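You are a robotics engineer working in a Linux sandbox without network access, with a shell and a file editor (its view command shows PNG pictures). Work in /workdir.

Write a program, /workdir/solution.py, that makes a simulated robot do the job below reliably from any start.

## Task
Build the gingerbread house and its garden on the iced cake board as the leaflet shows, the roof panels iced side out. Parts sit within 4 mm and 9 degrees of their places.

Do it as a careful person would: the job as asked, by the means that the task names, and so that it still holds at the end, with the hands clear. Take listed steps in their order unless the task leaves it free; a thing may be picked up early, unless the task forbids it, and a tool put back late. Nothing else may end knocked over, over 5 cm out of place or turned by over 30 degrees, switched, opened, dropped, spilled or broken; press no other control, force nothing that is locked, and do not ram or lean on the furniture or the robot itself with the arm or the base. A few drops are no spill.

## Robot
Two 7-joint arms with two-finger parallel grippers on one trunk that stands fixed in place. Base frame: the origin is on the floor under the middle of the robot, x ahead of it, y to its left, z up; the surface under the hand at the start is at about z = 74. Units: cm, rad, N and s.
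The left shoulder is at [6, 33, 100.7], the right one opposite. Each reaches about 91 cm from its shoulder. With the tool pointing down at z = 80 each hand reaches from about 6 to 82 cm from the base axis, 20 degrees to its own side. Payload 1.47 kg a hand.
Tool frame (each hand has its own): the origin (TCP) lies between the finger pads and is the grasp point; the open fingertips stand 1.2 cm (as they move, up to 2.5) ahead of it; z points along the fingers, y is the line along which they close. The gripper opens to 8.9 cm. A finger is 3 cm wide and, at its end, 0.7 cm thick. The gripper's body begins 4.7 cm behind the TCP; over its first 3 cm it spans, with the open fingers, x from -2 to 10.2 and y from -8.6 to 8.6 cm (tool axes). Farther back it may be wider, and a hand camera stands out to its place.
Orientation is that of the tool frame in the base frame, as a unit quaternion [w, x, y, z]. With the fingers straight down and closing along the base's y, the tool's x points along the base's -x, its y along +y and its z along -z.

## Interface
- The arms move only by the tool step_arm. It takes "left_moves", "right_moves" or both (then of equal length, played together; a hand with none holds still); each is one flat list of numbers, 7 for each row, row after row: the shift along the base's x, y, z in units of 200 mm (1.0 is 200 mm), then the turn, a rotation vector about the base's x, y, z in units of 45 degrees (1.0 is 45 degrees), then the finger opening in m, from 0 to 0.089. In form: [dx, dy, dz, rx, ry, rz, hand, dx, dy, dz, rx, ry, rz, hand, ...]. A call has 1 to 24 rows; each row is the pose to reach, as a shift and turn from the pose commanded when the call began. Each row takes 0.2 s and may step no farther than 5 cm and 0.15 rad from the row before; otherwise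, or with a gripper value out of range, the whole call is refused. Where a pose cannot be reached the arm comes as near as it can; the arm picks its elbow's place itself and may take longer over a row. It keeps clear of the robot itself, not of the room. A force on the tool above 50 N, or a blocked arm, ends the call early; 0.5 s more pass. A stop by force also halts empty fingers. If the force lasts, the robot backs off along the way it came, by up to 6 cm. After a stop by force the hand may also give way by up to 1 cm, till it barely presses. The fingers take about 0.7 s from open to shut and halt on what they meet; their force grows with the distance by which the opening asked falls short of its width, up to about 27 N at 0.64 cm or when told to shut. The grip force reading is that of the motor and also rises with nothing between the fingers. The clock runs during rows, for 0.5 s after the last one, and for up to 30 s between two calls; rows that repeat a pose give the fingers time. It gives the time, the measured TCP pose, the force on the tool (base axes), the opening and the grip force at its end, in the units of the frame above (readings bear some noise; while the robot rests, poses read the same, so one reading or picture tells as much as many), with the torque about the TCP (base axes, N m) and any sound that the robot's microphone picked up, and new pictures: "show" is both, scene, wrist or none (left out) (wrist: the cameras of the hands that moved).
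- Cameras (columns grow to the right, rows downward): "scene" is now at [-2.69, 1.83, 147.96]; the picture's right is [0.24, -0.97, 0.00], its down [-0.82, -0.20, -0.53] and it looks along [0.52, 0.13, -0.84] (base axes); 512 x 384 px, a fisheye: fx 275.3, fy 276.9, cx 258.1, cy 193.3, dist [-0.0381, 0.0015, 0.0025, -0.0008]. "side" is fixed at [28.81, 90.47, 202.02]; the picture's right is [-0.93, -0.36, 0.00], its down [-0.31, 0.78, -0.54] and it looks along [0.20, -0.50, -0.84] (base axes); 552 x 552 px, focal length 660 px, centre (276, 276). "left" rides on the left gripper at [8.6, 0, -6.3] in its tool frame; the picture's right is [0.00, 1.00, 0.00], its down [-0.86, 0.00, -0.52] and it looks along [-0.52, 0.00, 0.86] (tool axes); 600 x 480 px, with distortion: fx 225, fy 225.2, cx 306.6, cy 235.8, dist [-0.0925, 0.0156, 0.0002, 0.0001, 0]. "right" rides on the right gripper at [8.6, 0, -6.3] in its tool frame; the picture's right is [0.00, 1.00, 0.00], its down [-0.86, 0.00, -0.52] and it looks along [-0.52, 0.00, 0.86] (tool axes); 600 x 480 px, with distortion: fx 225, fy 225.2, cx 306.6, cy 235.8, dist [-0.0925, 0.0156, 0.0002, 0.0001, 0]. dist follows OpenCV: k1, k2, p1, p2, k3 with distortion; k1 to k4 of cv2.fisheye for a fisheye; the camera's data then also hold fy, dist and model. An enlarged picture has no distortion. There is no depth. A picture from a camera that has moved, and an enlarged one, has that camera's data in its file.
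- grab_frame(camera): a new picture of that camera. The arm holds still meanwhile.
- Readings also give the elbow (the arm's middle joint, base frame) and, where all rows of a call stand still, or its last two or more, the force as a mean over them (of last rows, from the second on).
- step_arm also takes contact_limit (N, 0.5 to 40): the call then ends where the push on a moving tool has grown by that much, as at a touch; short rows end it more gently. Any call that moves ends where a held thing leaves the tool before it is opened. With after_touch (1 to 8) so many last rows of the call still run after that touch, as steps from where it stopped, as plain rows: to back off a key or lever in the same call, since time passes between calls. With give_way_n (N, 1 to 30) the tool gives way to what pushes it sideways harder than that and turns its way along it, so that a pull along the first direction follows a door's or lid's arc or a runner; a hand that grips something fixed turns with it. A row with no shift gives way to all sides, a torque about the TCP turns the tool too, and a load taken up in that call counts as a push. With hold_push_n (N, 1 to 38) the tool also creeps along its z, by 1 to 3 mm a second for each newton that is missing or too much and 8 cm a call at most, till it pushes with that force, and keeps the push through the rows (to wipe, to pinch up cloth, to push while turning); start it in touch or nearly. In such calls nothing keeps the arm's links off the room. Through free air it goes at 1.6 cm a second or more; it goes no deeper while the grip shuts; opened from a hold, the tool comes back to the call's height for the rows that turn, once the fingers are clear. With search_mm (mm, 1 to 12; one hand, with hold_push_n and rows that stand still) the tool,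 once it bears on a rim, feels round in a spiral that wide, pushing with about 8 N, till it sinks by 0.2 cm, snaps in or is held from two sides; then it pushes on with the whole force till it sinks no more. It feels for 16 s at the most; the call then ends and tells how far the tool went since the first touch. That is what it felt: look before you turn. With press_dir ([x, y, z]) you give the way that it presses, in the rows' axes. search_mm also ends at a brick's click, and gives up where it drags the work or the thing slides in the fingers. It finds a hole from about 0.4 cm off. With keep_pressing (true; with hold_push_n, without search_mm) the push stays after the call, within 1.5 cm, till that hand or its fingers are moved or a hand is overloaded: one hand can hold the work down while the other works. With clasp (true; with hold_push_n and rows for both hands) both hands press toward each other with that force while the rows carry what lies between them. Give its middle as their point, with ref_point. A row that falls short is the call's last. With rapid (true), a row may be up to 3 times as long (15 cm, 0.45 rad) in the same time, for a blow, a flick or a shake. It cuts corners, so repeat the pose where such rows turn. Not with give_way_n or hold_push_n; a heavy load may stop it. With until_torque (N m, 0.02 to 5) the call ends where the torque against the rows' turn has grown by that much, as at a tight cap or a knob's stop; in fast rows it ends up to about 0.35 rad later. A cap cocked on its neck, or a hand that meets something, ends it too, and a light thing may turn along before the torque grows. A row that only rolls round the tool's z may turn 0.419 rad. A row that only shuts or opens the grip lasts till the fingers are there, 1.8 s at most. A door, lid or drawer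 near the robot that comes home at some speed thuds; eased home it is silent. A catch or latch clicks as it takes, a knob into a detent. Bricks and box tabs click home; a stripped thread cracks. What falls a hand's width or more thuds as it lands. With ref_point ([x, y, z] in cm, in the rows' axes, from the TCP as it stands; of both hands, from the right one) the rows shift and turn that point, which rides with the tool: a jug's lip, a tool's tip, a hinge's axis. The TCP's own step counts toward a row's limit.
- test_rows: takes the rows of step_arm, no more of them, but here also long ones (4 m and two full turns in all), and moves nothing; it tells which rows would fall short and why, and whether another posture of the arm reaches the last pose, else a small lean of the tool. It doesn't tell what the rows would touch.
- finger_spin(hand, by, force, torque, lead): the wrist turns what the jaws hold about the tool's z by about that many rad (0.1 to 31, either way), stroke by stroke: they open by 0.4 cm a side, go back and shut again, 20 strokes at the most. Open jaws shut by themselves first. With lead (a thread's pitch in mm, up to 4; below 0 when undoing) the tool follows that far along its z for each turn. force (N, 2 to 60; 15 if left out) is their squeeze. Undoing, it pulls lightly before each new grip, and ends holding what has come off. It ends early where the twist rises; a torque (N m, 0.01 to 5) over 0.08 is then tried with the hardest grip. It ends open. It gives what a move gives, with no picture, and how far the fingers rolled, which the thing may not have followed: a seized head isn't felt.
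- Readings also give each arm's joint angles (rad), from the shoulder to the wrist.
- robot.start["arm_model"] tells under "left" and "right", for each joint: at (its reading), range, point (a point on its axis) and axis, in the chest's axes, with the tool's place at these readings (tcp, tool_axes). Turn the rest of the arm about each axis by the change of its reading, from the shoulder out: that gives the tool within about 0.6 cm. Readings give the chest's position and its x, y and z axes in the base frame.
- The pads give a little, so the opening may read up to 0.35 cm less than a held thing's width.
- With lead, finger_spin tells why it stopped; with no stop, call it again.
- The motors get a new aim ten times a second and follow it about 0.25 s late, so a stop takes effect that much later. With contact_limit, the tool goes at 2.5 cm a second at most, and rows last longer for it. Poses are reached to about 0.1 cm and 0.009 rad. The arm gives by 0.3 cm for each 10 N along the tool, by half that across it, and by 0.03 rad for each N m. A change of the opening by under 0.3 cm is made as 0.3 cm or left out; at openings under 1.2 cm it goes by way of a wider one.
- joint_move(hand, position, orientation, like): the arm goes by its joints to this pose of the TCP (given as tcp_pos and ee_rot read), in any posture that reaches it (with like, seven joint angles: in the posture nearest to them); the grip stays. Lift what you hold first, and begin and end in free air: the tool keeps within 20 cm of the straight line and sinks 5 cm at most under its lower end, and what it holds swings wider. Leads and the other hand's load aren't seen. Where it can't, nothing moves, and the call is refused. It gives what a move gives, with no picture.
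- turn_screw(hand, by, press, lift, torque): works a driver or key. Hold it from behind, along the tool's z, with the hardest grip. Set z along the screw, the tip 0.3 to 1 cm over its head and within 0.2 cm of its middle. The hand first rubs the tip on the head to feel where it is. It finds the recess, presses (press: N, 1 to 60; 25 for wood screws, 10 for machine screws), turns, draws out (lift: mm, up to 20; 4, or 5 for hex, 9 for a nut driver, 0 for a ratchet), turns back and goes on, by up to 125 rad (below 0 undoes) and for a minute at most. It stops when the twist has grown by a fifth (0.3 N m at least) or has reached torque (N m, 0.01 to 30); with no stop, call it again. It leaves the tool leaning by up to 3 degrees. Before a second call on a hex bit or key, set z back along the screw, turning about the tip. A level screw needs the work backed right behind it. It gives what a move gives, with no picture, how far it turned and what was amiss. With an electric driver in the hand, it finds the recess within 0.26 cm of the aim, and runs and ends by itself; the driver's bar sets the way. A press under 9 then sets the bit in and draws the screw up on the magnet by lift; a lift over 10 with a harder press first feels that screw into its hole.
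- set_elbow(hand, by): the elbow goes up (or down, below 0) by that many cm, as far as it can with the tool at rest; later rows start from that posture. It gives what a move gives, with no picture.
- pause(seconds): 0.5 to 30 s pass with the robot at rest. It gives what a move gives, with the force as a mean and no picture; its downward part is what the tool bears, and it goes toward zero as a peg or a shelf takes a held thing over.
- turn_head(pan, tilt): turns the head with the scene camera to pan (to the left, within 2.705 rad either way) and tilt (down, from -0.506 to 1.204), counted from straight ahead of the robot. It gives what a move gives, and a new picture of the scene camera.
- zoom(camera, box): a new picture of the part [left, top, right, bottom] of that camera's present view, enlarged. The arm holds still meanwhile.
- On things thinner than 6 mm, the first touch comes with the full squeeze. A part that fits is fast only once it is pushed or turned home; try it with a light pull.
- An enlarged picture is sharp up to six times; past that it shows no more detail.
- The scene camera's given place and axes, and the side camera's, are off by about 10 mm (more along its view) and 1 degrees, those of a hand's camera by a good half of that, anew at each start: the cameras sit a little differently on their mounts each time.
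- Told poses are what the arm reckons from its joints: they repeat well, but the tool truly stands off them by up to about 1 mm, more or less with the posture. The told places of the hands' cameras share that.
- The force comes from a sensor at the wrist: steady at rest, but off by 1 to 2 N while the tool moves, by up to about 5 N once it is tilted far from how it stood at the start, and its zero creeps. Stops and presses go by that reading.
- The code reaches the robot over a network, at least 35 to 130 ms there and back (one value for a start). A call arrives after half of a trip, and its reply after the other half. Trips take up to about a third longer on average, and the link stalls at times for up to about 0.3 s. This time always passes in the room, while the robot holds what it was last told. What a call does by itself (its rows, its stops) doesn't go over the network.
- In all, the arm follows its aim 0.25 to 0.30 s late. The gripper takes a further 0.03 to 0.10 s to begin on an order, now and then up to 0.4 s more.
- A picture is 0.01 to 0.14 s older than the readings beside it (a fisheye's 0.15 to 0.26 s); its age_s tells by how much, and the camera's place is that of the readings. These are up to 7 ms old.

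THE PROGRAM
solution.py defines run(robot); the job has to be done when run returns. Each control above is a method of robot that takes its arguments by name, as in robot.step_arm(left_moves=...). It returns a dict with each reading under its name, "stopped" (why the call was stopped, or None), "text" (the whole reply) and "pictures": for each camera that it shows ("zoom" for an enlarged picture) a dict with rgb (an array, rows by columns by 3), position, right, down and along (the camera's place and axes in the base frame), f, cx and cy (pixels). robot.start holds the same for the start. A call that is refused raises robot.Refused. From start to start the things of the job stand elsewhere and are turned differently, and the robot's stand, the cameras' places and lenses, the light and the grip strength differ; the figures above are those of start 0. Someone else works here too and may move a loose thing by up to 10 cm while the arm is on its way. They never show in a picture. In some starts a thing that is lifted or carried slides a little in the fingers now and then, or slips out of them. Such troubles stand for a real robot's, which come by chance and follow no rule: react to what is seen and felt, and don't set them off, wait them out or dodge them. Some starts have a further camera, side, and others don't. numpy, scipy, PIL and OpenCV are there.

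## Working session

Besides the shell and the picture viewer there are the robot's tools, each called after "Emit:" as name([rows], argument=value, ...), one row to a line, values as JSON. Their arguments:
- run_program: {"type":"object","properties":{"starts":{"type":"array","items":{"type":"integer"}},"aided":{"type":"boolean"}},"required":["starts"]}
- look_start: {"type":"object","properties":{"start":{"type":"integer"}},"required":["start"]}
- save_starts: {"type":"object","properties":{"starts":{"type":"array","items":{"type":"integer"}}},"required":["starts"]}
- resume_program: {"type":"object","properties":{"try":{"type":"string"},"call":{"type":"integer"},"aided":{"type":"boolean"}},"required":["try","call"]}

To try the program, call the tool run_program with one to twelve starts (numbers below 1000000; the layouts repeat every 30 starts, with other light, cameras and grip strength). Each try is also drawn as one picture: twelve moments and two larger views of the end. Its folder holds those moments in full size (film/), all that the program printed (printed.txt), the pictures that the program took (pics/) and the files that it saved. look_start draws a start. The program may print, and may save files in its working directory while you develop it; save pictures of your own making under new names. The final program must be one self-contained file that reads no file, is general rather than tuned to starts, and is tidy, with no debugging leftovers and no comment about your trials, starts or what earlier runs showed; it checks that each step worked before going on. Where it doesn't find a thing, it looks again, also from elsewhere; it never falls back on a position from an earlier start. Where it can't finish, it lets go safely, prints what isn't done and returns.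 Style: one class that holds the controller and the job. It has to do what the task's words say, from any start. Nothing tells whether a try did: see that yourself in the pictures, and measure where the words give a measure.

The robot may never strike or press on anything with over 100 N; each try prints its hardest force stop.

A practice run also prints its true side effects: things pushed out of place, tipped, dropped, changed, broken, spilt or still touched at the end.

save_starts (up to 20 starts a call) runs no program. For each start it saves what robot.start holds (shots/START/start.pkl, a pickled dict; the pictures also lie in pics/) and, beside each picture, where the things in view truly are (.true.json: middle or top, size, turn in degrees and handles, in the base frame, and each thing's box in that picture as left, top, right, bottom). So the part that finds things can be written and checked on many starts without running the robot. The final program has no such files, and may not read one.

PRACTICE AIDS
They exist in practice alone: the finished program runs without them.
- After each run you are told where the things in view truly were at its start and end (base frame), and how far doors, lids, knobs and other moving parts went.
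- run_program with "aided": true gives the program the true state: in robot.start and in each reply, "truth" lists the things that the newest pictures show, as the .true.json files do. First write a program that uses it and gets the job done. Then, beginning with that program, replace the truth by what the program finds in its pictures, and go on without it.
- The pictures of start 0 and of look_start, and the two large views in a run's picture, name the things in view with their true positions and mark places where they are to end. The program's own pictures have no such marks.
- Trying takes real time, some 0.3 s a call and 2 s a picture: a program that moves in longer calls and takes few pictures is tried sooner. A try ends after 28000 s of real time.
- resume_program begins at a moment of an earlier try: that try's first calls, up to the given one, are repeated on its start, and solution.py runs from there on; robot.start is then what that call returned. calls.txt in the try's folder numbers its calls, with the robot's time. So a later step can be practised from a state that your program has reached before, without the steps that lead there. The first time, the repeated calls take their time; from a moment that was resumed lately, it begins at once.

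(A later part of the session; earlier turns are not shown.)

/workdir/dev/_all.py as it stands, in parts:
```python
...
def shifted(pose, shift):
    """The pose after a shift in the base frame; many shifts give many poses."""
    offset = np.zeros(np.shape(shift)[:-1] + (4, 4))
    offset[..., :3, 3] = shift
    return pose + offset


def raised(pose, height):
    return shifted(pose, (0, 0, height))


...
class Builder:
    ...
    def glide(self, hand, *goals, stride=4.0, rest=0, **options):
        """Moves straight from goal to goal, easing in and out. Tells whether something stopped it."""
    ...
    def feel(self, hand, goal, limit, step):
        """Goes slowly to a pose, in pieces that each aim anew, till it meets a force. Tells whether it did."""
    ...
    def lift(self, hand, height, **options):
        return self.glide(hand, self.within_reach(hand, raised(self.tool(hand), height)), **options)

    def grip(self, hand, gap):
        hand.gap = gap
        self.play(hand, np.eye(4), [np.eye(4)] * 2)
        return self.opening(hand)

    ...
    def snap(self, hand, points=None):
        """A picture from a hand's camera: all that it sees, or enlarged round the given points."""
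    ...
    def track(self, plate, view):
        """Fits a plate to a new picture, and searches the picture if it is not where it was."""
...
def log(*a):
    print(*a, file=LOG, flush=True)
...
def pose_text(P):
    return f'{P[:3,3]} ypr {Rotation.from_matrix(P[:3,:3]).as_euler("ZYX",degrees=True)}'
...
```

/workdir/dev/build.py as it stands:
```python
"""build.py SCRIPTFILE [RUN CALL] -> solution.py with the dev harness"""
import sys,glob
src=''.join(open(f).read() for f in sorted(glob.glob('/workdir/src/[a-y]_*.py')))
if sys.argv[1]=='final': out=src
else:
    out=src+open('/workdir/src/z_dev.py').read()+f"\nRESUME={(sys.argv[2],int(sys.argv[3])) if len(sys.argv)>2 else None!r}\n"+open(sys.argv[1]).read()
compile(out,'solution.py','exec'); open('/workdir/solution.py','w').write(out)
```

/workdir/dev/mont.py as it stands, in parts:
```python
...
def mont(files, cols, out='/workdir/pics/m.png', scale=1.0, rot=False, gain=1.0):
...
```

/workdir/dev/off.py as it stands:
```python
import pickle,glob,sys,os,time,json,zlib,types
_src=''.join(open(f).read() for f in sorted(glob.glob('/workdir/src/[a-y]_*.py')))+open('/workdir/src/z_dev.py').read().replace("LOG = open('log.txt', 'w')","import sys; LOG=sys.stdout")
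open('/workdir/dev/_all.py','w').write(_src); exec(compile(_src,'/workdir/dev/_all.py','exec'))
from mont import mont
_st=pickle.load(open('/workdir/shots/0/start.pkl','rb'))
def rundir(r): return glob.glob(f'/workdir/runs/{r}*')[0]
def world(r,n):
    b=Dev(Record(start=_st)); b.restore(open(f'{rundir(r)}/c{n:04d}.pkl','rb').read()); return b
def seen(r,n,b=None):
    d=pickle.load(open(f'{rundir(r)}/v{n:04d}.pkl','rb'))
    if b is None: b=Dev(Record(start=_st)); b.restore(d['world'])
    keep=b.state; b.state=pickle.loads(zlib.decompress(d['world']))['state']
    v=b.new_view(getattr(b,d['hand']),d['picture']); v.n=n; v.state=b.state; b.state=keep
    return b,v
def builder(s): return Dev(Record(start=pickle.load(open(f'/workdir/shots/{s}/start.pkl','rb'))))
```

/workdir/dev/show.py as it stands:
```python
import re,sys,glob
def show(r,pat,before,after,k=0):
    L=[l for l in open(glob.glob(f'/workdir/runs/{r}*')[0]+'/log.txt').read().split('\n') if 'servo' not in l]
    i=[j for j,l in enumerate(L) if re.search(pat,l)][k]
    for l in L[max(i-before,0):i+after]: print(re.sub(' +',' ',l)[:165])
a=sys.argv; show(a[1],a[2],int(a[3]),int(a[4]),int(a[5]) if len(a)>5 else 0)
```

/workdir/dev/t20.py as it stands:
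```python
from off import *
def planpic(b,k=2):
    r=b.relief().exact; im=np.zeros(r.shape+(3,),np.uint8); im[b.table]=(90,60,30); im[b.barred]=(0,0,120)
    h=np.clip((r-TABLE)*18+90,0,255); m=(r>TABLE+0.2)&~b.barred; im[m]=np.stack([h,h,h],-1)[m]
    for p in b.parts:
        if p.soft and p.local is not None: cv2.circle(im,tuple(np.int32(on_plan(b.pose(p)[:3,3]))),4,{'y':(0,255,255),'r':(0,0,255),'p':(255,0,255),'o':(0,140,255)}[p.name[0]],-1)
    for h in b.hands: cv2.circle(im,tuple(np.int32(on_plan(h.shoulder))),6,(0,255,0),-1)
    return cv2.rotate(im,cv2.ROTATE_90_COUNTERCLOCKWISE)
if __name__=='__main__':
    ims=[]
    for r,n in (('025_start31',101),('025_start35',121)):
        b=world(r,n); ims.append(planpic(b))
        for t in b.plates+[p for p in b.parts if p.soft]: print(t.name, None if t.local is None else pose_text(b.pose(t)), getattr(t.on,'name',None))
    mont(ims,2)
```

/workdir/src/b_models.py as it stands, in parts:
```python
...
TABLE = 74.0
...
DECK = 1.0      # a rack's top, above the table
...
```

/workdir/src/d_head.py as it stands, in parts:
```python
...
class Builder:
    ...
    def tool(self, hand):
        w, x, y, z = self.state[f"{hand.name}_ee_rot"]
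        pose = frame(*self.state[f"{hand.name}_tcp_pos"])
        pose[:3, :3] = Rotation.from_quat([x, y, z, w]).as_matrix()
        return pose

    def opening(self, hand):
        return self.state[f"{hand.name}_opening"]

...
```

Emit:
run_program(starts=[30,31,32,34,35,36,38,39], aided=true)

```text
start 30: the program ran to its end; ended at 920 s after 377 calls; force stops 0; side effects: none; picture: runs/026_start30/film.png
truly, at the start (base frame, cm): iced cake board middle [51.1, 14.6, 75.0], turned 170.0 degrees; gingerbread wall middle [47.7, 59.6, 78.2], turned -115.0 degrees; gingerbread gable middle [61.2, 46.1, 80.9], turned -115.0 degrees; gingerbread roof panel middle [50.3, 51.3, 79.2], turned -115.0 degrees; tree foot middle [73.1, -9.7, 77.5], turned -86.0 degrees; tree top middle [78.6, -9.3, 78.8], turned -86.0 degrees; gingerbread man middle [67.6, -10.0, 78.1], turned -86.0 degrees; gingerbread fence middle [62.1, -9.8, 76.6], turned -86.0 degrees; gingerbread wall middle [42.2, 48.1, 78.2], turned -115.0 degrees; gingerbread gable middle [66.2, 43.8, 80.9], turned -115.0 degrees; gingerbread roof panel middle [55.6, 48.8, 79.2], turned -115.0 degrees; tree foot middle [73.7, -19.6, 77.5], turned -86.0 degrees; tree top middle [79.2, -19.3, 78.8], turned -86.0 degrees; gingerbread man middle [68.2, -20.0, 78.1], turned -86.0 degrees; gingerbread fence middle [62.8, -20.8, 76.6], turned -86.0 degrees; candy stick middle [53.6, 38.2, 76.3], turned -25.0 degrees
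truly, at the end (base frame, cm): iced cake board middle [51.0, 13.9, 75.0], turned 171.0 degrees; gingerbread wall middle [54.8, 8.9, 78.6], turned 81.0 degrees; gingerbread gable middle [49.9, 5.9, 81.3], turned 172.0 degrees; gingerbread roof panel middle [33.9, -13.0, 78.2], turned 80.0 degrees; tree foot middle [72.8, -10.0, 77.5], turned -87.0 degrees; tree top middle [78.3, -9.7, 78.8], turned -87.0 degrees; gingerbread man middle [67.4, -10.4, 78.1], turned -87.0 degrees; gingerbread fence middle [61.8, -10.2, 76.6], turned -87.0 degrees; gingerbread wall middle [45.9, 10.2, 78.6], turned 81.0 degrees; gingerbread gable middle [50.9, 13.1, 81.3], turned 172.0 degrees; gingerbread roof panel middle [55.6, 48.8, 79.2], turned -115.0 degrees; tree foot middle [73.4, -20.0, 77.5], turned -87.0 degrees; tree top middle [78.9, -19.7, 78.8], turned -87.0 degrees; gingerbread man middle [67.9, -20.3, 78.1], turned -87.0 degrees; gingerbread fence middle [62.5, -21.2, 76.6], turned -87.0 degrees; candy stick middle [53.6, 38.2, 76.3], turned -25.0 degrees
Gave up: the roof panel did not go into its place.
Not done: roof panel, roof panel, candy stick, tree foot, tree foot, tree top, tree top, yellow gumdrop, red gumdrop, purple gumdrop, orange gumdrop, fence, fence, man, man.

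start 31: the program ran to its end; ended at 1155 s after 443 calls; force stops 0; side effects: none; picture: runs/026_start31/film.png
truly, at the start (base frame, cm): iced cake board middle [68.8, 19.2, 75.0], turned 175.0 degrees; gingerbread wall middle [52.0, 54.3, 78.2], turned -64.0 degrees; gingerbread gable middle [71.0, 56.4, 80.9], turned -64.0 degrees; gingerbread roof panel middle [60.2, 51.1, 79.2], turned -64.0 degrees; tree foot middle [71.0, -6.0, 77.5], turned -90.0 degrees; tree top middle [76.5, -6.0, 78.8], turned -90.0 degrees; gingerbread man middle [65.5, -6.0, 78.1], turned -90.0 degrees; gingerbread fence middle [60.0, -5.5, 76.6], turned -90.0 degrees; gingerbread wall middle [57.6, 42.7, 78.2], turned -64.0 degrees; gingerbread gable middle [76.0, 58.8, 80.9], turned -64.0 degrees; gingerbread roof panel middle [65.4, 53.7, 79.2], turned -64.0 degrees; tree foot middle [71.0, -16.0, 77.5], turned -90.0 degrees; tree top middle [76.5, -16.0, 78.8], turned -90.0 degrees; gingerbread man middle [65.5, -16.0, 78.1], turned -90.0 degrees; gingerbread fence middle [60.0, -16.5, 76.6], turned -90.0 degrees; candy stick middle [72.4, 45.5, 76.3], turned 26.0 degrees
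truly, at the end (base frame, cm): iced cake board middle [68.2, 18.7, 75.0], turned 173.0 degrees; gingerbread wall middle [72.2, 13.8, 78.6], turned 83.0 degrees; gingerbread gable middle [67.3, 10.7, 81.3], turned -7.0 degrees; gingerbread roof panel middle [70.9, 13.6, 84.4], turned 83.0 degrees; tree foot middle [70.8, -6.6, 77.5], turned -90.0 degrees; tree top middle [76.3, -6.6, 78.8], turned -90.0 degrees; gingerbread man middle [65.3, -6.6, 78.1], turned -90.0 degrees; gingerbread fence middle [59.8, -6.1, 76.6], turned -90.0 degrees; gingerbread wall middle [63.3, 14.8, 78.6], turned -97.0 degrees; gingerbread gable middle [68.2, 17.9, 81.3], turned 173.0 degrees; gingerbread roof panel middle [65.4, 53.6, 79.2], turned -63.0 degrees; tree foot middle [70.8, -16.6, 77.5], turned -90.0 degrees; tree top middle [76.3, -16.6, 78.8], turned -90.0 degrees; gingerbread man middle [65.3, -16.6, 78.1], turned -90.0 degrees; gingerbread fence middle [59.8, -17.1, 76.6], turned -90.0 degrees; candy stick middle [72.6, 45.5, 76.3], turned 27.0 degrees
Gave up: the roof panel does not sit in its place.
Not done: roof panel, roof panel, candy stick, tree foot, tree foot, tree top, tree top, yellow gumdrop, red gumdrop, purple gumdrop, orange gumdrop, fence, fence, man, man.

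start 32: the program ran to its end; ended at 1058 s after 417 calls; force stops 1, the hardest at 50 N; side effects: none; picture: runs/026_start32/film.png
truly, at the start (base frame, cm): iced cake board middle [62.4, 8.5, 75.0], turned -172.0 degrees; gingerbread wall middle [53.9, 43.1, 78.2], turned -84.0 degrees; gingerbread gable middle [72.4, 38.5, 80.9], turned -84.0 degrees; gingerbread roof panel middle [60.5, 37.3, 79.2], turned -84.0 degrees; tree foot middle [71.0, -21.0, 77.5], turned -90.0 degrees; tree top middle [76.5, -21.0, 78.8], turned -90.0 degrees; gingerbread man middle [65.5, -21.0, 78.1], turned -90.0 degrees; gingerbread fence middle [60.0, -20.5, 76.6], turned -90.0 degrees; gingerbread wall middle [55.2, 30.3, 78.2], turned -84.0 degrees; gingerbread gable middle [77.9, 39.0, 80.9], turned -84.0 degrees; gingerbread roof panel middle [66.3, 37.9, 79.2], turned -84.0 degrees; tree foot middle [71.0, -31.0, 77.5], turned -90.0 degrees; tree top middle [76.5, -31.0, 78.8], turned -90.0 degrees; gingerbread man middle [65.5, -31.0, 78.1], turned -90.0 degrees; gingerbread fence middle [60.0, -31.5, 76.6], turned -90.0 degrees; candy stick middle [70.0, 27.8, 76.3], turned 6.0 degrees
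truly, at the end (base frame, cm): iced cake board middle [61.9, 8.1, 75.0], turned -174.0 degrees; gingerbread wall middle [66.7, 4.1, 78.6], turned -84.0 degrees; gingerbread gable middle [62.5, -0.1, 81.3], turned 6.0 degrees; gingerbread roof panel middle [65.5, 3.7, 84.4], turned 95.0 degrees; tree foot middle [70.9, -20.8, 77.5], turned -90.0 degrees; tree top middle [76.4, -20.8, 78.8], turned -90.0 degrees; gingerbread man middle [65.4, -20.8, 78.1], turned -90.0 degrees; gingerbread fence middle [59.9, -20.3, 76.6], turned -90.0 degrees; gingerbread wall middle [57.7, 3.2, 78.6], turned -84.0 degrees; gingerbread gable middle [61.8, 7.3, 81.3], turned -174.0 degrees; gingerbread roof panel middle [59.0, 3.4, 84.4], turned -85.0 degrees; tree foot middle [70.9, -30.8, 77.5], turned -90.0 degrees; tree top middle [76.4, -30.8, 78.8], turned -90.0 degrees; gingerbread man middle [65.4, -30.8, 78.1], turned -90.0 degrees; gingerbread fence middle [59.9, -31.3, 76.6], turned -90.0 degrees; candy stick middle [70.1, 27.9, 76.3], turned 7.0 degrees
Gave up: the roof panel does not sit in its place.
Not done: roof panel, candy stick, tree foot, tree foot, tree top, tree top, yellow gumdrop, red gumdrop, purple gumdrop, orange gumdrop, fence, fence, man, man.

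start 34: the program ran to its end; ended at 528 s after 197 calls; force stops 0; side effects: none; picture: runs/026_start34/film.png
truly, at the start (base frame, cm): iced cake board middle [66.1, -0.3, 75.0], turned -85.0 degrees; gingerbread wall middle [44.0, 38.6, 78.2], turned -96.0 degrees; gingerbread gable middle [61.3, 30.4, 80.9], turned -96.0 degrees; gingerbread roof panel middle [49.4, 31.6, 79.2], turned -96.0 degrees; tree foot middle [64.4, -26.5, 77.5], turned -88.0 degrees; tree top middle [69.9, -26.3, 78.8], turned -88.0 degrees; gingerbread man middle [58.9, -26.7, 78.1], turned -88.0 degrees; gingerbread fence middle [53.4, -26.4, 76.6], turned -88.0 degrees; gingerbread wall middle [42.8, 25.8, 78.2], turned -96.0 degrees; gingerbread gable middle [66.8, 29.9, 80.9], turned -96.0 degrees; gingerbread roof panel middle [55.1, 31.0, 79.2], turned -96.0 degrees; tree foot middle [64.8, -36.5, 77.5], turned -88.0 degrees; tree top middle [70.3, -36.3, 78.8], turned -88.0 degrees; gingerbread man middle [59.3, -36.7, 78.1], turned -88.0 degrees; gingerbread fence middle [53.8, -37.4, 76.6], turned -88.0 degrees; candy stick middle [56.8, 20.4, 76.3], turned -6.0 degrees
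truly, at the end (base frame, cm): iced cake board middle [65.4, -0.8, 75.0], turned -85.0 degrees; gingerbread wall middle [69.5, 4.0, 78.6], turned -176.0 degrees; gingerbread gable middle [73.4, -0.3, 81.3], turned -85.0 degrees; gingerbread roof panel middle [49.4, 31.6, 79.2], turned -96.0 degrees; tree foot middle [64.4, -26.5, 77.5], turned -88.0 degrees; tree top middle [69.9, -26.3, 78.8], turned -88.0 degrees; gingerbread man middle [58.9, -26.7, 78.1], turned -88.0 degrees; gingerbread fence middle [53.4, -26.4, 76.6], turned -88.0 degrees; gingerbread wall middle [70.2, -5.0, 78.6], turned -175.0 degrees; gingerbread gable middle [66.8, 29.9, 80.9], turned -96.0 degrees; gingerbread roof panel middle [55.1, 31.0, 79.2], turned -96.0 degrees; tree foot middle [64.8, -36.5, 77.5], turned -88.0 degrees; tree top middle [70.3, -36.3, 78.8], turned -88.0 degrees; gingerbread man middle [59.3, -36.7, 78.1], turned -88.0 degrees; gingerbread fence middle [53.8, -37.4, 76.6], turned -88.0 degrees; candy stick middle [56.8, 20.4, 76.3], turned -6.0 degrees
Gave up: no room to stand the gable.
Not done: gable, gable, roof panel, roof panel, candy stick, tree foot, tree foot, tree top, tree top, yellow gumdrop, red gumdrop, purple gumdrop, orange gumdrop, fence, fence, man, man.

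start 35: the program ran to its end; ended at 1465 s after 617 calls; force stops 1, the hardest at 50 N; side effects: none; picture: runs/026_start35/film.png
truly, at the start (base frame, cm): iced cake board middle [48.6, 10.5, 75.0], turned -18.0 degrees; gingerbread wall middle [58.3, 47.2, 78.2], turned -87.0 degrees; gingerbread gable middle [76.5, 41.7, 80.9], turned -87.0 degrees; gingerbread roof panel middle [64.6, 41.1, 79.2], turned -87.0 degrees; tree foot middle [71.0, -16.0, 77.5], turned -90.0 degrees; tree top middle [76.5, -16.0, 78.8], turned -90.0 degrees; gingerbread man middle [65.5, -16.0, 78.1], turned -90.0 degrees; gingerbread fence middle [60.0, -15.5, 76.6], turned -90.0 degrees; gingerbread wall middle [58.9, 34.4, 78.2], turned -87.0 degrees; gingerbread gable middle [82.0, 41.9, 80.9], turned -87.0 degrees; gingerbread roof panel middle [70.4, 41.4, 79.2], turned -87.0 degrees; tree foot middle [71.0, -26.0, 77.5], turned -90.0 degrees; tree top middle [76.5, -26.0, 78.8], turned -90.0 degrees; gingerbread man middle [65.5, -26.0, 78.1], turned -90.0 degrees; gingerbread fence middle [60.0, -26.5, 76.6], turned -90.0 degrees; candy stick middle [73.6, 31.1, 76.3], turned 3.0 degrees
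truly, at the end (base frame, cm): iced cake board middle [48.6, 10.5, 75.0], turned -18.0 degrees; gingerbread wall middle [45.7, 16.1, 78.6], turned 72.0 degrees; gingerbread gable middle [51.1, 18.3, 81.3], turned -18.0 degrees; gingerbread roof panel middle [46.9, 15.7, 84.4], turned 72.0 degrees; tree foot middle [39.4, 18.1, 77.9], turned -108.0 degrees; tree top middle [39.5, 18.0, 79.2], turned -17.0 degrees; gingerbread man middle [40.5, 8.3, 78.5], turned -17.0 degrees; gingerbread fence middle [37.0, 4.5, 77.0], turned -17.0 degrees; gingerbread wall middle [54.3, 13.4, 78.6], turned 72.0 degrees; gingerbread gable middle [48.9, 11.4, 81.3], turned 162.0 degrees; gingerbread roof panel middle [53.1, 13.7, 84.4], turned -108.0 degrees; tree foot middle [60.5, 11.4, 77.9], turned -108.0 degrees; tree top middle [60.5, 11.4, 79.2], turned 162.0 degrees; gingerbread man middle [53.9, 4.0, 78.5], turned -18.0 degrees; gingerbread fence middle [54.5, -1.1, 77.0], turned -17.0 degrees; candy stick middle [50.0, 14.9, 87.8], turned 72.0 degrees
Gave up: the left hand gets no view of a place.
The house and its garden are built.

start 36: the program ran to its end; ended at 956 s after 385 calls; force stops 1, the hardest at 50 N; side effects: none; picture: runs/026_start36/film.png
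truly, at the start (base frame, cm): iced cake board middle [64.5, 1.3, 75.0], turned 176.0 degrees; gingerbread wall middle [62.6, 44.9, 78.2], turned -91.0 degrees; gingerbread gable middle [80.5, 38.2, 80.9], turned -91.0 degrees; gingerbread roof panel middle [68.5, 38.4, 79.2], turned -91.0 degrees; tree foot middle [72.3, -26.3, 77.5], turned -100.0 degrees; tree top middle [77.7, -27.3, 78.8], turned -100.0 degrees; gingerbread man middle [66.8, -25.4, 78.1], turned -100.0 degrees; gingerbread fence middle [61.5, -23.9, 76.6], turned -100.0 degrees; gingerbread wall middle [62.4, 32.1, 78.2], turned -91.0 degrees; gingerbread gable middle [86.0, 38.1, 80.9], turned -91.0 degrees; gingerbread roof panel middle [74.3, 38.3, 79.2], turned -91.0 degrees; tree foot middle [70.5, -36.2, 77.5], turned -100.0 degrees; tree top middle [76.0, -37.1, 78.8], turned -100.0 degrees; gingerbread man middle [65.1, -35.2, 78.1], turned -100.0 degrees; gingerbread fence middle [59.6, -34.8, 76.6], turned -100.0 degrees; candy stick middle [76.8, 27.8, 76.3], turned -1.0 degrees
truly, at the end (base frame, cm): iced cake board middle [64.0, 1.2, 75.0], turned 176.0 degrees; gingerbread wall middle [68.2, -3.6, 78.6], turned -94.0 degrees; gingerbread gable middle [63.4, -6.8, 81.3], turned -4.0 degrees; gingerbread roof panel middle [36.1, -19.0, 78.2], turned 86.0 degrees; tree foot middle [71.9, -26.3, 77.5], turned -100.0 degrees; tree top middle [77.3, -27.3, 78.8], turned -100.0 degrees; gingerbread man middle [66.5, -25.4, 78.1], turned -100.0 degrees; gingerbread fence middle [61.2, -24.0, 76.6], turned -100.0 degrees; gingerbread wall middle [59.2, -2.9, 78.6], turned -94.0 degrees; gingerbread gable middle [63.9, 0.4, 81.3], turned 176.0 degrees; gingerbread roof panel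 middle [74.1, 38.2, 79.2], turned -92.0 degrees; tree foot middle [70.2, -36.2, 77.5], turned -100.0 degrees; tree top middle [75.6, -37.1, 78.8], turned -100.0 degrees; gingerbread man middle [64.8, -35.2, 78.1], turned -100.0 degrees; gingerbread fence middle [59.3, -34.8, 76.6], turned -100.0 degrees; candy stick middle [76.5, 27.7, 76.3], turned -2.0 degrees
Gave up: the roof panel did not go into its place.
Not done: roof panel, roof panel, candy stick, tree foot, tree foot, tree top, tree top, yellow gumdrop, red gumdrop, purple gumdrop, orange gumdrop, fence, fence, man, man.

start 38: the program ran to its end; ended at 2018 s after 814 calls; force stops 0; side effects: none; picture: runs/026_start38/film.png
truly, at the start (base frame, cm): iced cake board middle [61.9, 8.4, 75.0], turned -7.0 degrees; gingerbread wall middle [57.3, 53.0, 78.2], turned -103.0 degrees; gingerbread gable middle [73.4, 42.7, 80.9], turned -103.0 degrees; gingerbread roof panel middle [61.7, 45.4, 79.2], turned -103.0 degrees; tree foot middle [72.6, -19.3, 77.5], turned -99.0 degrees; tree top middle [78.1, -20.1, 78.8], turned -99.0 degrees; gingerbread man middle [67.2, -18.5, 78.1], turned -99.0 degrees; gingerbread fence middle [61.8, -17.2, 76.6], turned -99.0 degrees; gingerbread wall middle [54.4, 40.6, 78.2], turned -103.0 degrees; gingerbread gable middle [78.7, 41.4, 80.9], turned -103.0 degrees; gingerbread roof panel middle [67.3, 44.1, 79.2], turned -103.0 degrees; tree foot middle [71.1, -29.2, 77.5], turned -99.0 degrees; tree top middle [76.6, -30.0, 78.8], turned -99.0 degrees; gingerbread man middle [65.7, -28.4, 78.1], turned -99.0 degrees; gingerbread fence middle [60.2, -28.0, 76.6], turned -99.0 degrees; candy stick middle [67.6, 33.4, 76.3], turned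 -13.0 degrees
truly, at the end (base frame, cm): iced cake board middle [61.5, 8.0, 75.0], turned -7.0 degrees; gingerbread wall middle [57.7, 13.0, 78.6], turned 83.0 degrees; gingerbread gable middle [62.6, 16.1, 81.3], turned 173.0 degrees; gingerbread roof panel middle [59.0, 13.1, 84.4], turned -97.0 degrees; tree foot middle [51.1, 13.8, 77.9], turned -97.0 degrees; tree top middle [51.1, 13.8, 79.2], turned -7.0 degrees; gingerbread man middle [54.0, 4.4, 78.5], turned -7.0 degrees; gingerbread fence middle [51.3, 0.0, 77.0], turned 173.0 degrees; gingerbread wall middle [66.6, 11.9, 78.6], turned 83.0 degrees; gingerbread gable middle [61.7, 9.0, 81.3], turned 173.0 degrees; gingerbread roof panel middle [65.4, 12.0, 84.4], turned 83.0 degrees; tree foot middle [73.0, 11.0, 77.9], turned -97.0 degrees; tree top middle [73.0, 10.9, 79.2], turned 173.0 degrees; gingerbread man middle [67.8, 2.6, 78.5], turned -8.0 degrees; gingerbread fence middle [69.4, -2.4, 77.0], turned -8.0 degrees; candy stick middle [62.2, 12.6, 87.8], turned 83.0 degrees
Gave up: the roof panel has shifted under the parts on it.
Not done: roof panel.

start 39: the program ran to its end; ended at 887 s after 355 calls; force stops 0; side effects: none; picture: runs/026_start39/film.png
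truly, at the start (base frame, cm): iced cake board middle [56.9, 10.9, 75.0], turned -9.0 degrees; gingerbread wall middle [56.0, 50.3, 78.2], turned -82.0 degrees; gingerbread gable middle [74.8, 46.4, 80.9], turned -82.0 degrees; gingerbread roof panel middle [62.9, 44.7, 79.2], turned -82.0 degrees; tree foot middle [73.1, -20.8, 77.5], turned -96.0 degrees; tree top middle [78.6, -21.4, 78.8], turned -96.0 degrees; gingerbread man middle [67.6, -20.2, 78.1], turned -96.0 degrees; gingerbread fence middle [62.2, -19.1, 76.6], turned -96.0 degrees; gingerbread wall middle [57.8, 37.6, 78.2], turned -82.0 degrees; gingerbread gable middle [80.2, 47.1, 80.9], turned -82.0 degrees; gingerbread roof panel middle [68.6, 45.5, 79.2], turned -82.0 degrees; tree foot middle [72.0, -30.7, 77.5], turned -96.0 degrees; tree top middle [77.5, -31.3, 78.8], turned -96.0 degrees; gingerbread man middle [66.5, -30.1, 78.1], turned -96.0 degrees; gingerbread fence middle [61.0, -30.0, 76.6], turned -96.0 degrees; candy stick middle [72.7, 35.6, 76.3], turned 8.0 degrees
truly, at the end (base frame, cm): iced cake board middle [56.5, 10.8, 75.0], turned -9.0 degrees; gingerbread wall middle [52.7, 15.9, 78.6], turned 81.0 degrees; gingerbread gable middle [57.6, 18.8, 81.3], turned -8.0 degrees; gingerbread roof panel middle [36.0, 35.0, 78.2], turned -99.0 degrees; tree foot middle [72.7, -20.6, 77.5], turned -96.0 degrees; tree top middle [78.2, -21.2, 78.8], turned -96.0 degrees; gingerbread man middle [67.3, -20.0, 78.1], turned -96.0 degrees; gingerbread fence middle [61.9, -19.0, 76.6], turned -96.0 degrees; gingerbread wall middle [61.6, 14.5, 78.6], turned 81.0 degrees; gingerbread gable middle [56.5, 11.7, 81.3], turned 172.0 degrees; gingerbread roof panel middle [68.3,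 45.6, 79.2], turned -84.0 degrees; tree foot middle [71.7, -30.5, 77.5], turned -96.0 degrees; tree top middle [77.2, -31.1, 78.8], turned -96.0 degrees; gingerbread man middle [66.3, -30.0, 78.1], turned -96.0 degrees; gingerbread fence middle [60.7, -29.9, 76.6], turned -96.0 degrees; candy stick middle [72.2, 35.5, 76.3], turned 6.0 degrees
Gave up: the roof panel did not go into its place.
Not done: roof panel, roof panel, candy stick, tree foot, tree foot, tree top, tree top, yellow gumdrop, red gumdrop, purple gumdrop, orange gumdrop, fence, fence, man, man.
```

```bash
cd /workdir/runs; head -1 026_start30/log.txt; for s in 30 31 32 35 36 38 39; do echo "-- $s"; grep -E 'sank.*tilt (3|4)[0-9]|verify roof' 026_start$s/log.txt | head -4 | sed 's/  */ /g' | cut -c1-150; done; grep -h -B3 -A2 -E 'stopped:.*(50 N|force on the tool (rose|above|exceed))' 026_start3{2,5,6}/log.txt | sed 's/  */ /g' | cut -c1-150;  grep -h stopped: 026*/log.txt | sed 's/.*hand): //' | cut -c1-40 | sort | uniq -c
```

```text
cwd /workdir/runs/026_start30
-- 30
 sank [ 0.06 -0.12 0.34 0.13 -0.11 0.08] -0.34 [-1.0, 0.4, 1.9] true-belief [0.02 0.11 0.12] yaw 0.3 tilt 34
 sank [ 0.04 -0.11 0.26 -0.09 0.22 0.29] -0.26 [-1.4, 0.6, 2.3] true-belief [ 0.03 -0. -0.02] yaw -0.3 tilt 34
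 sank [ 0.03 -0.08 0.29 0.34 0.14 -0.11] -0.29 [-1.3, 0.1, 2.5] true-belief [-0.08 -0. 0.01] yaw 0.3 tilt 34
 sank [-0.02 -0.1 0.29 0.17 0.04 0.08] -0.29 [-1.0, 0.6, 3.2] true-belief [-0.04 0.01 0.02] yaw 0.4 tilt 34
-- 31
 sank [ 0.12 -0.07 0.28 0.07 -0.39 -0.35] -0.28 [-0.7, 1.2, 2.2] true-belief [0.2 0.04 0.05] yaw 0.3 tilt 34
 sank [ 0.05 -0.07 0.31 0.41 0.02 -0.06] -0.31 [-0.8, 0.8, 2.3] true-belief [0.25 0.06 0.08] yaw -0.2 tilt 34
 sank [ 0.06 -0.1 0.3 0.33 -0.05 -0.03] -0.3 [-0.8, 0.6, 2.2] true-belief [0.27 0.01 0.02] yaw -0.3 tilt 34
 sank [ 0.06 -0.14 0.29 -0. 0.01 0.08] -0.29 [-1.1, 1.2, 3.2] true-belief [-0.14 0.05 0.02] yaw 0.8 tilt 34
-- 32
 sank [ 0.04 -0.06 0.3 0.34 0.2 -0.24] -0.3 [0.3, 0.6, 3.4] true-belief [-0.07 -0.02 0.02] yaw -0.3 tilt 34
 sank [ 0.12 -0.05 0.26 0.28 -0.01 -0.04] -0.26 [0.1, 0.7, 3.7] true-belief [ 0. -0.04 -0.02] yaw -0.2 tilt 34
 sank [ 0.09 -0.4 -0.27 0.7 0.06 -0.22] 0.27 [-0.4, 0.8, 1.6] true-belief [ 0.02 -0.02 -1.04] yaw -0.3 tilt 36
 verify roof panel 0.44 0.77 False TRUE [ 0.03 0.23 -0.12] true-belief [-0.01 0.16 0.01] yaw 1.1 tilt 45
-- 35
 sank [-0.04 0.02 0.32 -0.47 -0.13 0.35] -0.32 [1.0, 0.4, 3.7] true-belief [ 0.06 -0.03 -0.07] yaw -0.1 tilt 35
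 sank [ 0.02 0.21 0.2 -0.14 -0.01 -0.17] -0.2 [0.6, 0.8, 5.0] true-belief [ 0.07 -0.04 -0.31] yaw 0.4 tilt 35
 sank [ 0.05 0.06 0.08 -0.24 0.3 -0.05] -0.08 [0.8, 0.3, 0.3] true-belief [-0. -0.06 -0.34] yaw 0.3 tilt 35
 verify roof panel 0.97 1.0 False TRUE [-0.04 -0.11 -0.12] true-belief [ 0.18 -0.08 -0.03] yaw -0.7 tilt 45
-- 36
 sank [ 0.05 -0.05 0.29 0.43 0.18 0.33] -0.29 [-1.7, -1.0, 2.5] true-belief [ 0.01 -0.06 -0.01] yaw -0.5 tilt 34
 sank [ 0.1 -0.09 0.29 0.3 0.04 0.16] -0.29 [-1.7, -0.7, 2.4] true-belief [ 0.04 -0.03 -0.01] yaw 0.3 tilt 34
 sank [ 0.05 -0.11 0.33 0.42 0.28 0.07] -0.33 [-1.5, -1.3, 2.2] true-belief [ 0.11 -0.01 0.03] yaw 0.3 tilt 34
 sank [-0.03 -0.07 0.31 0.59 0.12 0.16] -0.31 [-1.7, -1.3, 2.3] true-belief [ 0.03 -0.03 0.02] yaw 0.3 tilt 35
-- 38
 sank [ 0.02 -0.08 0.29 0.28 -0.1 -0.18] -0.29 [0.3, 0.3, 3.3] true-belief [ 0.05 -0.03 0. ] yaw -0.5 tilt 34
 sank [-0.02 -0.06 0.28 -0.06 -0.02 0.02] -0.28 [0.3, 1.0, 2.8] true-belief [-0.1 0.01 0.04] yaw -0.2 tilt 34
 sank [ 0.04 -0.12 0.04 0.18 0.04 0.01] -0.04 [0.8, 0.6, 0.8] true-belief [-0.1 -0.01 -0.26] yaw -0.2 tilt 34
 verify roof panel 0.67 0.94 False TRUE [-0.01 0.13 -0.12] true-belief [0.07 0.2 0.15] yaw -0.5 tilt 45
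-- 39
 sank [ 0.06 0.08 0.32 -0.35 -0.22 -0.17] -0.32 [0.8, 0.2, 4.2] true-belief [-0.06 -0.05 0.01] yaw -0.0 tilt 35
 sank [-0.03 0.04 0.24 -0.3 0.16 0.27] -0.24 [1.2, -0.3, 2.8] true-belief [-0.11 -0.01 -0.01] yaw 0.2 tilt 34
 sank [ 0.03 0.02 0.25 -0.13 0.2 0.05] -0.25 [1.1, -0.1, 4.8] true-belief [-0.08 -0.02 0.01] yaw -0.1 tilt 34
 sank [ 0.06 0.03 0.28 -0.21 0.13 0.03] -0.28 [1.6, 0.3, 4.2] true-belief [-0.01 0. 0.05] yaw -0.0 tilt 34
 fit garden rack v[383] reach 0.6 support 0.64 moved [-0.01 -0.02 -0.03 0.68 0.14 -0.09] 
 fit house rack v[388] reach 0.6 support 0.93 moved [ 0.01 -0.03 -0.13 0.16 -0.03 0.01] 
 pinch -0.20000000000000284 [-0.3, 0.4, 2.5]
 #393 stopped: stopped in row 4 (left hand): the force on the tool passed its limit at 50 N (the readings
 fit house rack v[396] reach 0.6 support 0.94 moved [-0.02 0.05 -0.16 0.57 -0.07 -0.05] 
 fit house rack v[398] reach 0.6 support 0.95 moved [-0.02 -0.03 -0.12 0.14 -0.01 -0.03] 
--
 fit garden rack v[594] reach 0.6 support 1.00 moved [-0.02 -0.06 -0.17 0.1 0.2 0.11] 
 fit house rack v[598] reach 0.6 support 0.96 moved [ 0.05 0.02 -0.22 -0.1 0.24 -0.08] 
 pinch -0.3300000000000125 [0.1, 0.4, -0.2]
 #603 stopped: stopped in row 7 (left hand): the force on the tool passed its limit at 50 N (the readings
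 fit house rack v[606] reach 0.6 support 0.96 moved [-0.03 -0.01 -0.24 0.37 0.17 0.03] 
 fit house rack v[608] reach 0.6 support 0.96 moved [ 0.02 -0.03 -0.24 -0.05 0.26 -0.02] 
--
 fit house rack v[350] reach 0.6 support 0.81 moved [-0.08 -0.04 -0.06 -0.18 0.18 -0.13] 
 #353 stopped: stopped in row 9 (left hand): the force on the tool changed by as much as was asked; the c
 pinch -0.21000000000000796 [0.2, 0.1, 1.1]
 #355 stopped: stopped in row 5 (left hand): the force on the tool passed its limit at 50 N (the readings
 fit house rack v[358] reach 0.6 support 0.74 moved [ 0.05 -0.01 0.06 0.28 0.16 -0.04] 
 fit house rack v[361] reach 0.6 support 0.80 moved [-0.01 -0.03 -0.03 -0.15 0.1 -0.03] 
      2 it sank and bears again, or is held from
     99 the force on the tool changed by as much
      3 the force on the tool passed its limit a
      2 the held thing left the tool; the comman
```

```bash
cd /workdir/runs; sed -n '598,606p' 026_start35/calls.txt | cut -c1-150; python ../dev/show.py 026_start35 '#603' 6 12; cd ../dev; cat > t24.py <<'EOF'
from t20 import *
for r,ns in (('026_start35',(598,606,608)),('026_start32',(388,396)),('026_start36',(350,358))):
  for n in ns:
    b,v=seen(r,n); print(r,n,pose_text(b.tool(b.left)),np.round(b.state['left_joint angles'],2),'rack',b.plates[1].local[:2,3], 'goal',b.drawn[-1][1][:2], b.drawn[-1][0].name)
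mont([f'../runs/026_start35/v{n:04d}.jpg' for n in (598,606)]+['../runs/026_start32/v0388.jpg'],3,scale=0.8)
EOF
python t24.py
```

```text
598 1422.4 s zoom
599 1424.2 s step_arm
600 1428.3 s step_arm
601 1430.7 s step_arm
602 1431.9 s step_arm
603 1433.7 s step_arm
604 1435.0 s step_arm
605 1436.8 s step_arm
606 1436.8 s zoom
 fit garden rack v[586] reach 0.6 support 1.00 moved [-0.02 -0. -0.19 0.17 0.04 -0.02] 
 #589 stopped: stopped in row 9 (right hand): the force on the tool changed by as much as was asked; the 
 pinch -0.05000000000001137 [-1.1, -0.4, 1.1]
 fit garden rack v[594] reach 0.6 support 1.00 moved [-0.02 -0.06 -0.17 0.1 0.2 0.11] 
 fit house rack v[598] reach 0.6 support 0.96 moved [ 0.05 0.02 -0.22 -0.1 0.24 -0.08] 
 pinch -0.3300000000000125 [0.1, 0.4, -0.2]
 #603 stopped: stopped in row 7 (left hand): the force on the tool passed its limit at 50 N (the readings
 fit house rack v[606] reach 0.6 support 0.96 moved [-0.03 -0.01 -0.24 0.37 0.17 0.03] 
 fit house rack v[608] reach 0.6 support 0.96 moved [ 0.02 -0.03 -0.24 -0.05 0.26 -0.02] 
 pinch -0.30000000000001137 [0.0, 0.4, -0.3]
 fit house rack v[616] reach 0.6 support 0.98 moved [ 0.02 -0.07 -0.22 0.54 0.23 -0.08] 
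== #616 t=1456 cpu=174 real=1982 back
TROUBLE the left hand gets no view of a place
== #616 t=1456 cpu=175 real=1983 trouble
TROUBLE the left hand gets no view of a place
== #616 t=1456 cpu=175 real=1983 trouble
TROUBLE the left hand gets no view of a place
== #616 t=1456 cpu=175 real=1983 trouble
026_start35 598 [59.93 42.98 84.66] ypr [  93.49   -0.09 -179.76] [-0.15  0.4  -0.04  1.88  0.02  0.87  1.44] rack [59.64 43.  ] goal [69.88 41.35] house rack
026_start35 606 [62.13 42.8  84.4 ] ypr [  93.48   -0.19 -179.19] [-0.13  0.48 -0.05  1.77  0.02  0.92  1.44] rack [61.79 42.72] goal [69.88 41.35] house rack
026_start35 608 [62.09 42.78 84.56] ypr [  93.49   -0.17 -179.68] [-0.13  0.47 -0.05  1.78  0.03  0.9   1.44] rack [61.77 42.75] goal [69.88 41.35] house rack
026_start32 388 [60.8  37.88 84.71] ypr [ 96.16   0.01 179.84] [-0.07  0.4  -0.02  1.88  0.01  0.86  1.58] rack [60.52 37.82] goal [66.   37.76] house rack
026_start32 396 [61.11 37.81 84.49] ypr [  96.16   -0.02 -179.68] [-0.05  0.42 -0.04  1.85  0.02  0.88  1.58] rack [60.78 37.79] goal [66.   37.76] house rack
026_start36 350 [49.09 34.11 84.72] ypr [  87.73   -0.16 -180.  ] [-0.7   0.07  0.67  2.35 -0.07  0.74  1.56] rack [60.68 36.61] goal [73.88 38.3 ] house rack
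026_start36 358 [49.45 34.28 84.47] ypr [  87.73    0.17 -179.36] [-0.73  0.1   0.7   2.33 -0.09  0.75  1.57] rack [61.16 36.79] goal [73.88 38.3 ] house rack
```

View /workdir/pics/m.png

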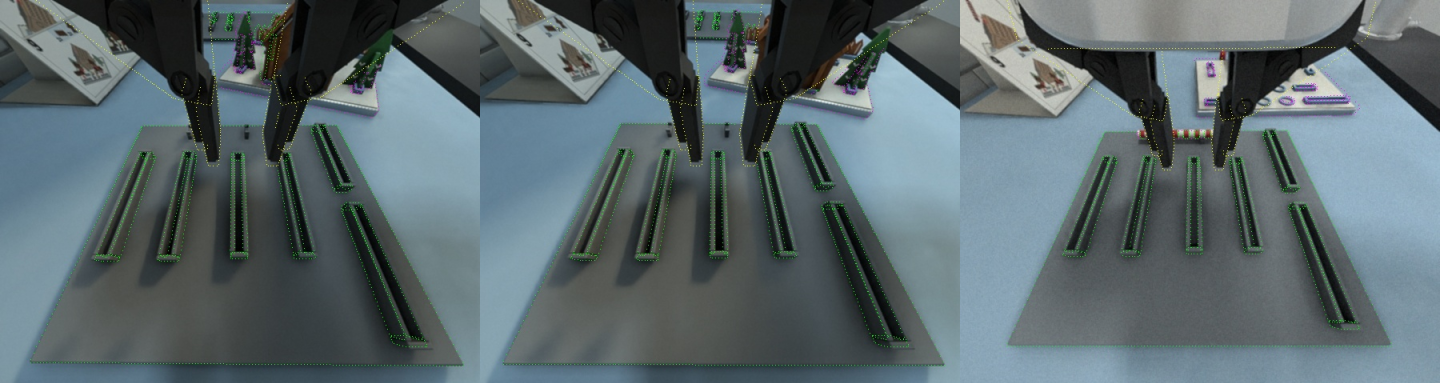

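```bash
cd /workdir; cat > dev/s4.py <<'EOF'
def script(b):
    h=b.left; plate=b.plates[1]; b.track(plate,b.snap(h))
    T=b.tool(h); start=T.copy(); start[2,3]=TABLE+DECK+2.68
    b.glide(h,raised(start,5))
    if not b.feel(h,raised(start,0.3),6,0.3): b.feel(h,raised(start,-0.35),3,0.08)
    F=lambda: np.array(b.state['left_contact_force'])
    log('touch',b.tool(h)[2,3]-start[2,3],F())
    log('grip',b.grip(h,0),F(),b.state['left_moment'], b.tool(h)[2,3]-start[2,3])
    base=b.tool(h)
    for up in (0.3,0.2,0.1,0.0):
        b.glide(h,raised(base,up),rest=2); log('up',up,F(),b.opening(h),b.tool(h)[2,3]-start[2,3])
        for x in (1,2,4,2,0):
            s=b.feel(h,shifted(base,(x,0,up)),25,0.4); log('   x',x,s,F(),(b.tool(h)-base)[:3,3],b.opening(h))
    b.glide(h,raised(base,0.2),rest=2)
    for x in (12,0):
        s=b.glide(h,shifted(base,(x,0,0.2)),stride=1.2); log('   fast x',x,s,F(),(b.tool(h)-base)[:3,3],b.opening(h))
    b.grip(h,2.8); b.lift(h,7,rest=2); b.track(plate,b.snap(h))
EOF
python dev/build.py dev/s4.py 026_start36 350
```

```text
(no output)
```

Emit:
resume_program(try="026_start36", call=350, aided=true)

```text
start 36: the program ran to its end; ended at 942 s after 35 calls; force stops 0; side effects: none; picture: runs/027_start36/film.png
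truly, at the start (base frame, cm): iced cake board middle [64.5, 1.3, 75.0], turned 176.0 degrees; gingerbread wall middle [62.6, 44.9, 78.2], turned -91.0 degrees; gingerbread gable middle [80.5, 38.2, 80.9], turned -91.0 degrees; gingerbread roof panel middle [68.5, 38.4, 79.2], turned -91.0 degrees; tree foot middle [72.3, -26.3, 77.5], turned -100.0 degrees; tree top middle [77.7, -27.3, 78.8], turned -100.0 degrees; gingerbread man middle [66.8, -25.4, 78.1], turned -100.0 degrees; gingerbread fence middle [61.5, -23.9, 76.6], turned -100.0 degrees; gingerbread wall middle [62.4, 32.1, 78.2], turned -91.0 degrees; gingerbread gable middle [86.0, 38.1, 80.9], turned -91.0 degrees; gingerbread roof panel middle [74.3, 38.3, 79.2], turned -91.0 degrees; tree foot middle [70.5, -36.2, 77.5], turned -100.0 degrees; tree top middle [76.0, -37.1, 78.8], turned -100.0 degrees; gingerbread man middle [65.1, -35.2, 78.1], turned -100.0 degrees; gingerbread fence middle [59.6, -34.8, 76.6], turned -100.0 degrees; candy stick middle [76.8, 27.8, 76.3], turned -1.0 degrees
truly, at the end (base frame, cm): iced cake board middle [48.3, 1.1, 75.0], turned 176.0 degrees; gingerbread wall middle [52.5, -3.6, 78.6], turned -94.0 degrees; gingerbread gable middle [47.7, -6.9, 81.3], turned -4.0 degrees; gingerbread roof panel middle [36.1, -19.0, 78.2], turned 86.0 degrees; tree foot middle [71.9, -26.3, 77.5], turned -100.0 degrees; tree top middle [77.3, -27.3, 78.8], turned -100.0 degrees; gingerbread man middle [66.5, -25.4, 78.1], turned -100.0 degrees; gingerbread fence middle [61.2, -24.0, 76.6], turned -100.0 degrees; gingerbread wall middle [43.5, -3.0, 78.6], turned -94.0 degrees; gingerbread gable middle [48.2, 0.3, 81.3], turned 176.0 degrees; gingerbread roof panel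 middle [61.6, 36.5, 79.2], turned -93.0 degrees; tree foot middle [70.2, -36.2, 77.5], turned -100.0 degrees; tree top middle [75.6, -37.1, 78.8], turned -100.0 degrees; gingerbread man middle [64.8, -35.2, 78.1], turned -100.0 degrees; gingerbread fence middle [59.3, -34.8, 76.6], turned -100.0 degrees; candy stick middle [63.8, 26.0, 76.3], turned -3.0 degrees
```

```bash
cd /workdir/runs; cat 027*/log.txt | sed 's/  */ /g' | cut -c1-130; python ../dev/show.py 026_start34 'TROUBLE no room' 8 1
```

```text
 fit house rack v[351] reach 0.6 support 0.81 moved [-0.06 -0.03 -0.06 -0.17 0.17 -0.13] 
 #354 stopped: stopped in row 10 (left hand): the force on the tool changed by as much as was asked; the 
touch -0.19000000000001194 [0.4 0. 0.9]
grip 1.59 [ 1. -0.3 2.4] [0.25, 0.03, 0.13] -0.15000000000000568
up 0.3 [ 0.2 0.2 -3.8] 1.59 -0.13000000000000966
 x 1 False [-1.4 -0.9 -5.5] [ 1.04 -0.01 0.35] 1.59
 x 2 False [-0.2 0.3 -5.3] [2. 0.06 0.3 ] 1.59
 x 4 False [-2.4 1.2 -4.3] [ 3.98 -0.06 0.33] 1.59
 x 2 False [ 2.7 0.5 -4.8] [ 2.07 -0.04 0.27] 1.59
 x 0 False [ 2.5 -0.5 -4.5] [0.02 0.04 0.33] 1.59
up 0.2 [ 2.6 -0.8 -4.9] 1.59 0.03999999999999204
 x 1 False [-2.4 -1.1 -3.9] [0.91 0.11 0.13] 1.59
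 x 2 False [-1.4 1.7 -5.4] [2.1 0.03 0.27] 1.59
 x 4 False [-0.6 1. -4.9] [ 3.96 -0.05 0.17] 1.59
 x 2 False [ 0.5 -0.7 -4.9] [ 2.04 -0.1 0.38] 1.59
 x 0 False [ 2.9 -0.8 -4.3] [0.11 0.05 0.25] 1.59
up 0.1 [ 1.4 -1.4 -4.1] 1.59 -0.04000000000000625
 x 1 False [-3.8 -0.5 -1.9] [ 0.73 -0.01 0.11] 1.59
 x 2 False [-3.8 -0.2 -2. ] [2.05 0.07 0.08] 1.59
 x 4 False [-5. 0.4 -0.1] [3.99 0.01 0.12] 1.59
 x 2 False [ 2.4 0.4 -2.7] [2.35 0.01 0.12] 1.59
 x 0 False [ 3.2 0.1 -2.6] [ 0.04 -0.08 0.14] 1.59
up 0.0 [ 2.6 -0.4 3.1] 1.59 -0.010000000000005116
 #375 stopped: stopped in row 4 (left hand): the force on the tool changed by as much as was asked; the c
 x 1 True [ 1.1 0.8 -1.8] [ 0.12 -0.07 0.13] 1.59
 #376 stopped: stopped in row 6 (left hand): the force on the tool changed by as much as was asked; the c
 x 2 True [ 0. -0.6 -3.7] [ 1.27 -0.06 0.18] 1.59
 x 4 False [-5.9 -0.4 2.3] [3.83 0. 0.13] 1.59
 x 2 False [4.9 0.3 0.2] [2.57 0.11 0.14] 1.59
 x 0 False [5.3 0.5 2.8] [ 0.11 -0.03 0.13] 1.59
 fast x 12 False [-9.7 0.5 6.7] [11.26 -0.03 0.1 ] 1.59
 fast x 0 False [ 4.3 0.6 -0.3] [0.6 0.02 0.15] 1.59
 fit house rack v[385] reach 0.6 support 0.78 moved [ 0.1 0.57 -0.04 -0.13 0.13 -0.75] 
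== #385 t=942 cpu=5 real=1143 end
 plan 0.6 left [61.29 30.48 75. ] ypr [-95.41 0. 0. ] [ 0. 0. 10.6] ypr [ -0. 0. 180.]
 fit house rack v[103] reach 0.6 support 0.63 moved [-0.02 0.06 -0.15 0.17 -0.06 0. ] 
 coverage 1.0 true-belief [ 0.1 -0.04 0. ] yaw -0.6 tilt 0
 gripped 0 0.67 24.0
 hover 0.67 23.9 true-belief [ 0.08 -0.03 -1.98] yaw 0.4 tilt 0
 fit board v[112] reach 0.6 support 0.88 moved [ 0.02 0.05 0.01 0.04 -0.15 0.04] true-belief [ 0. -0.06 -0.05] yaw 0.2 tilt 0
 #117 stopped: stopped in row 9 (left hand): the force on the tool changed by as much as was asked; the c
 sank [ 0.01 -0.11 -1.9 0.17 -0.15 -0.07] 1.9 [-0.6, 0.4, -0.1] true-belief [ 0.13 -0.16 -2. ] yaw 0.2 tilt 0
TROUBLE no room to stand the gable
```

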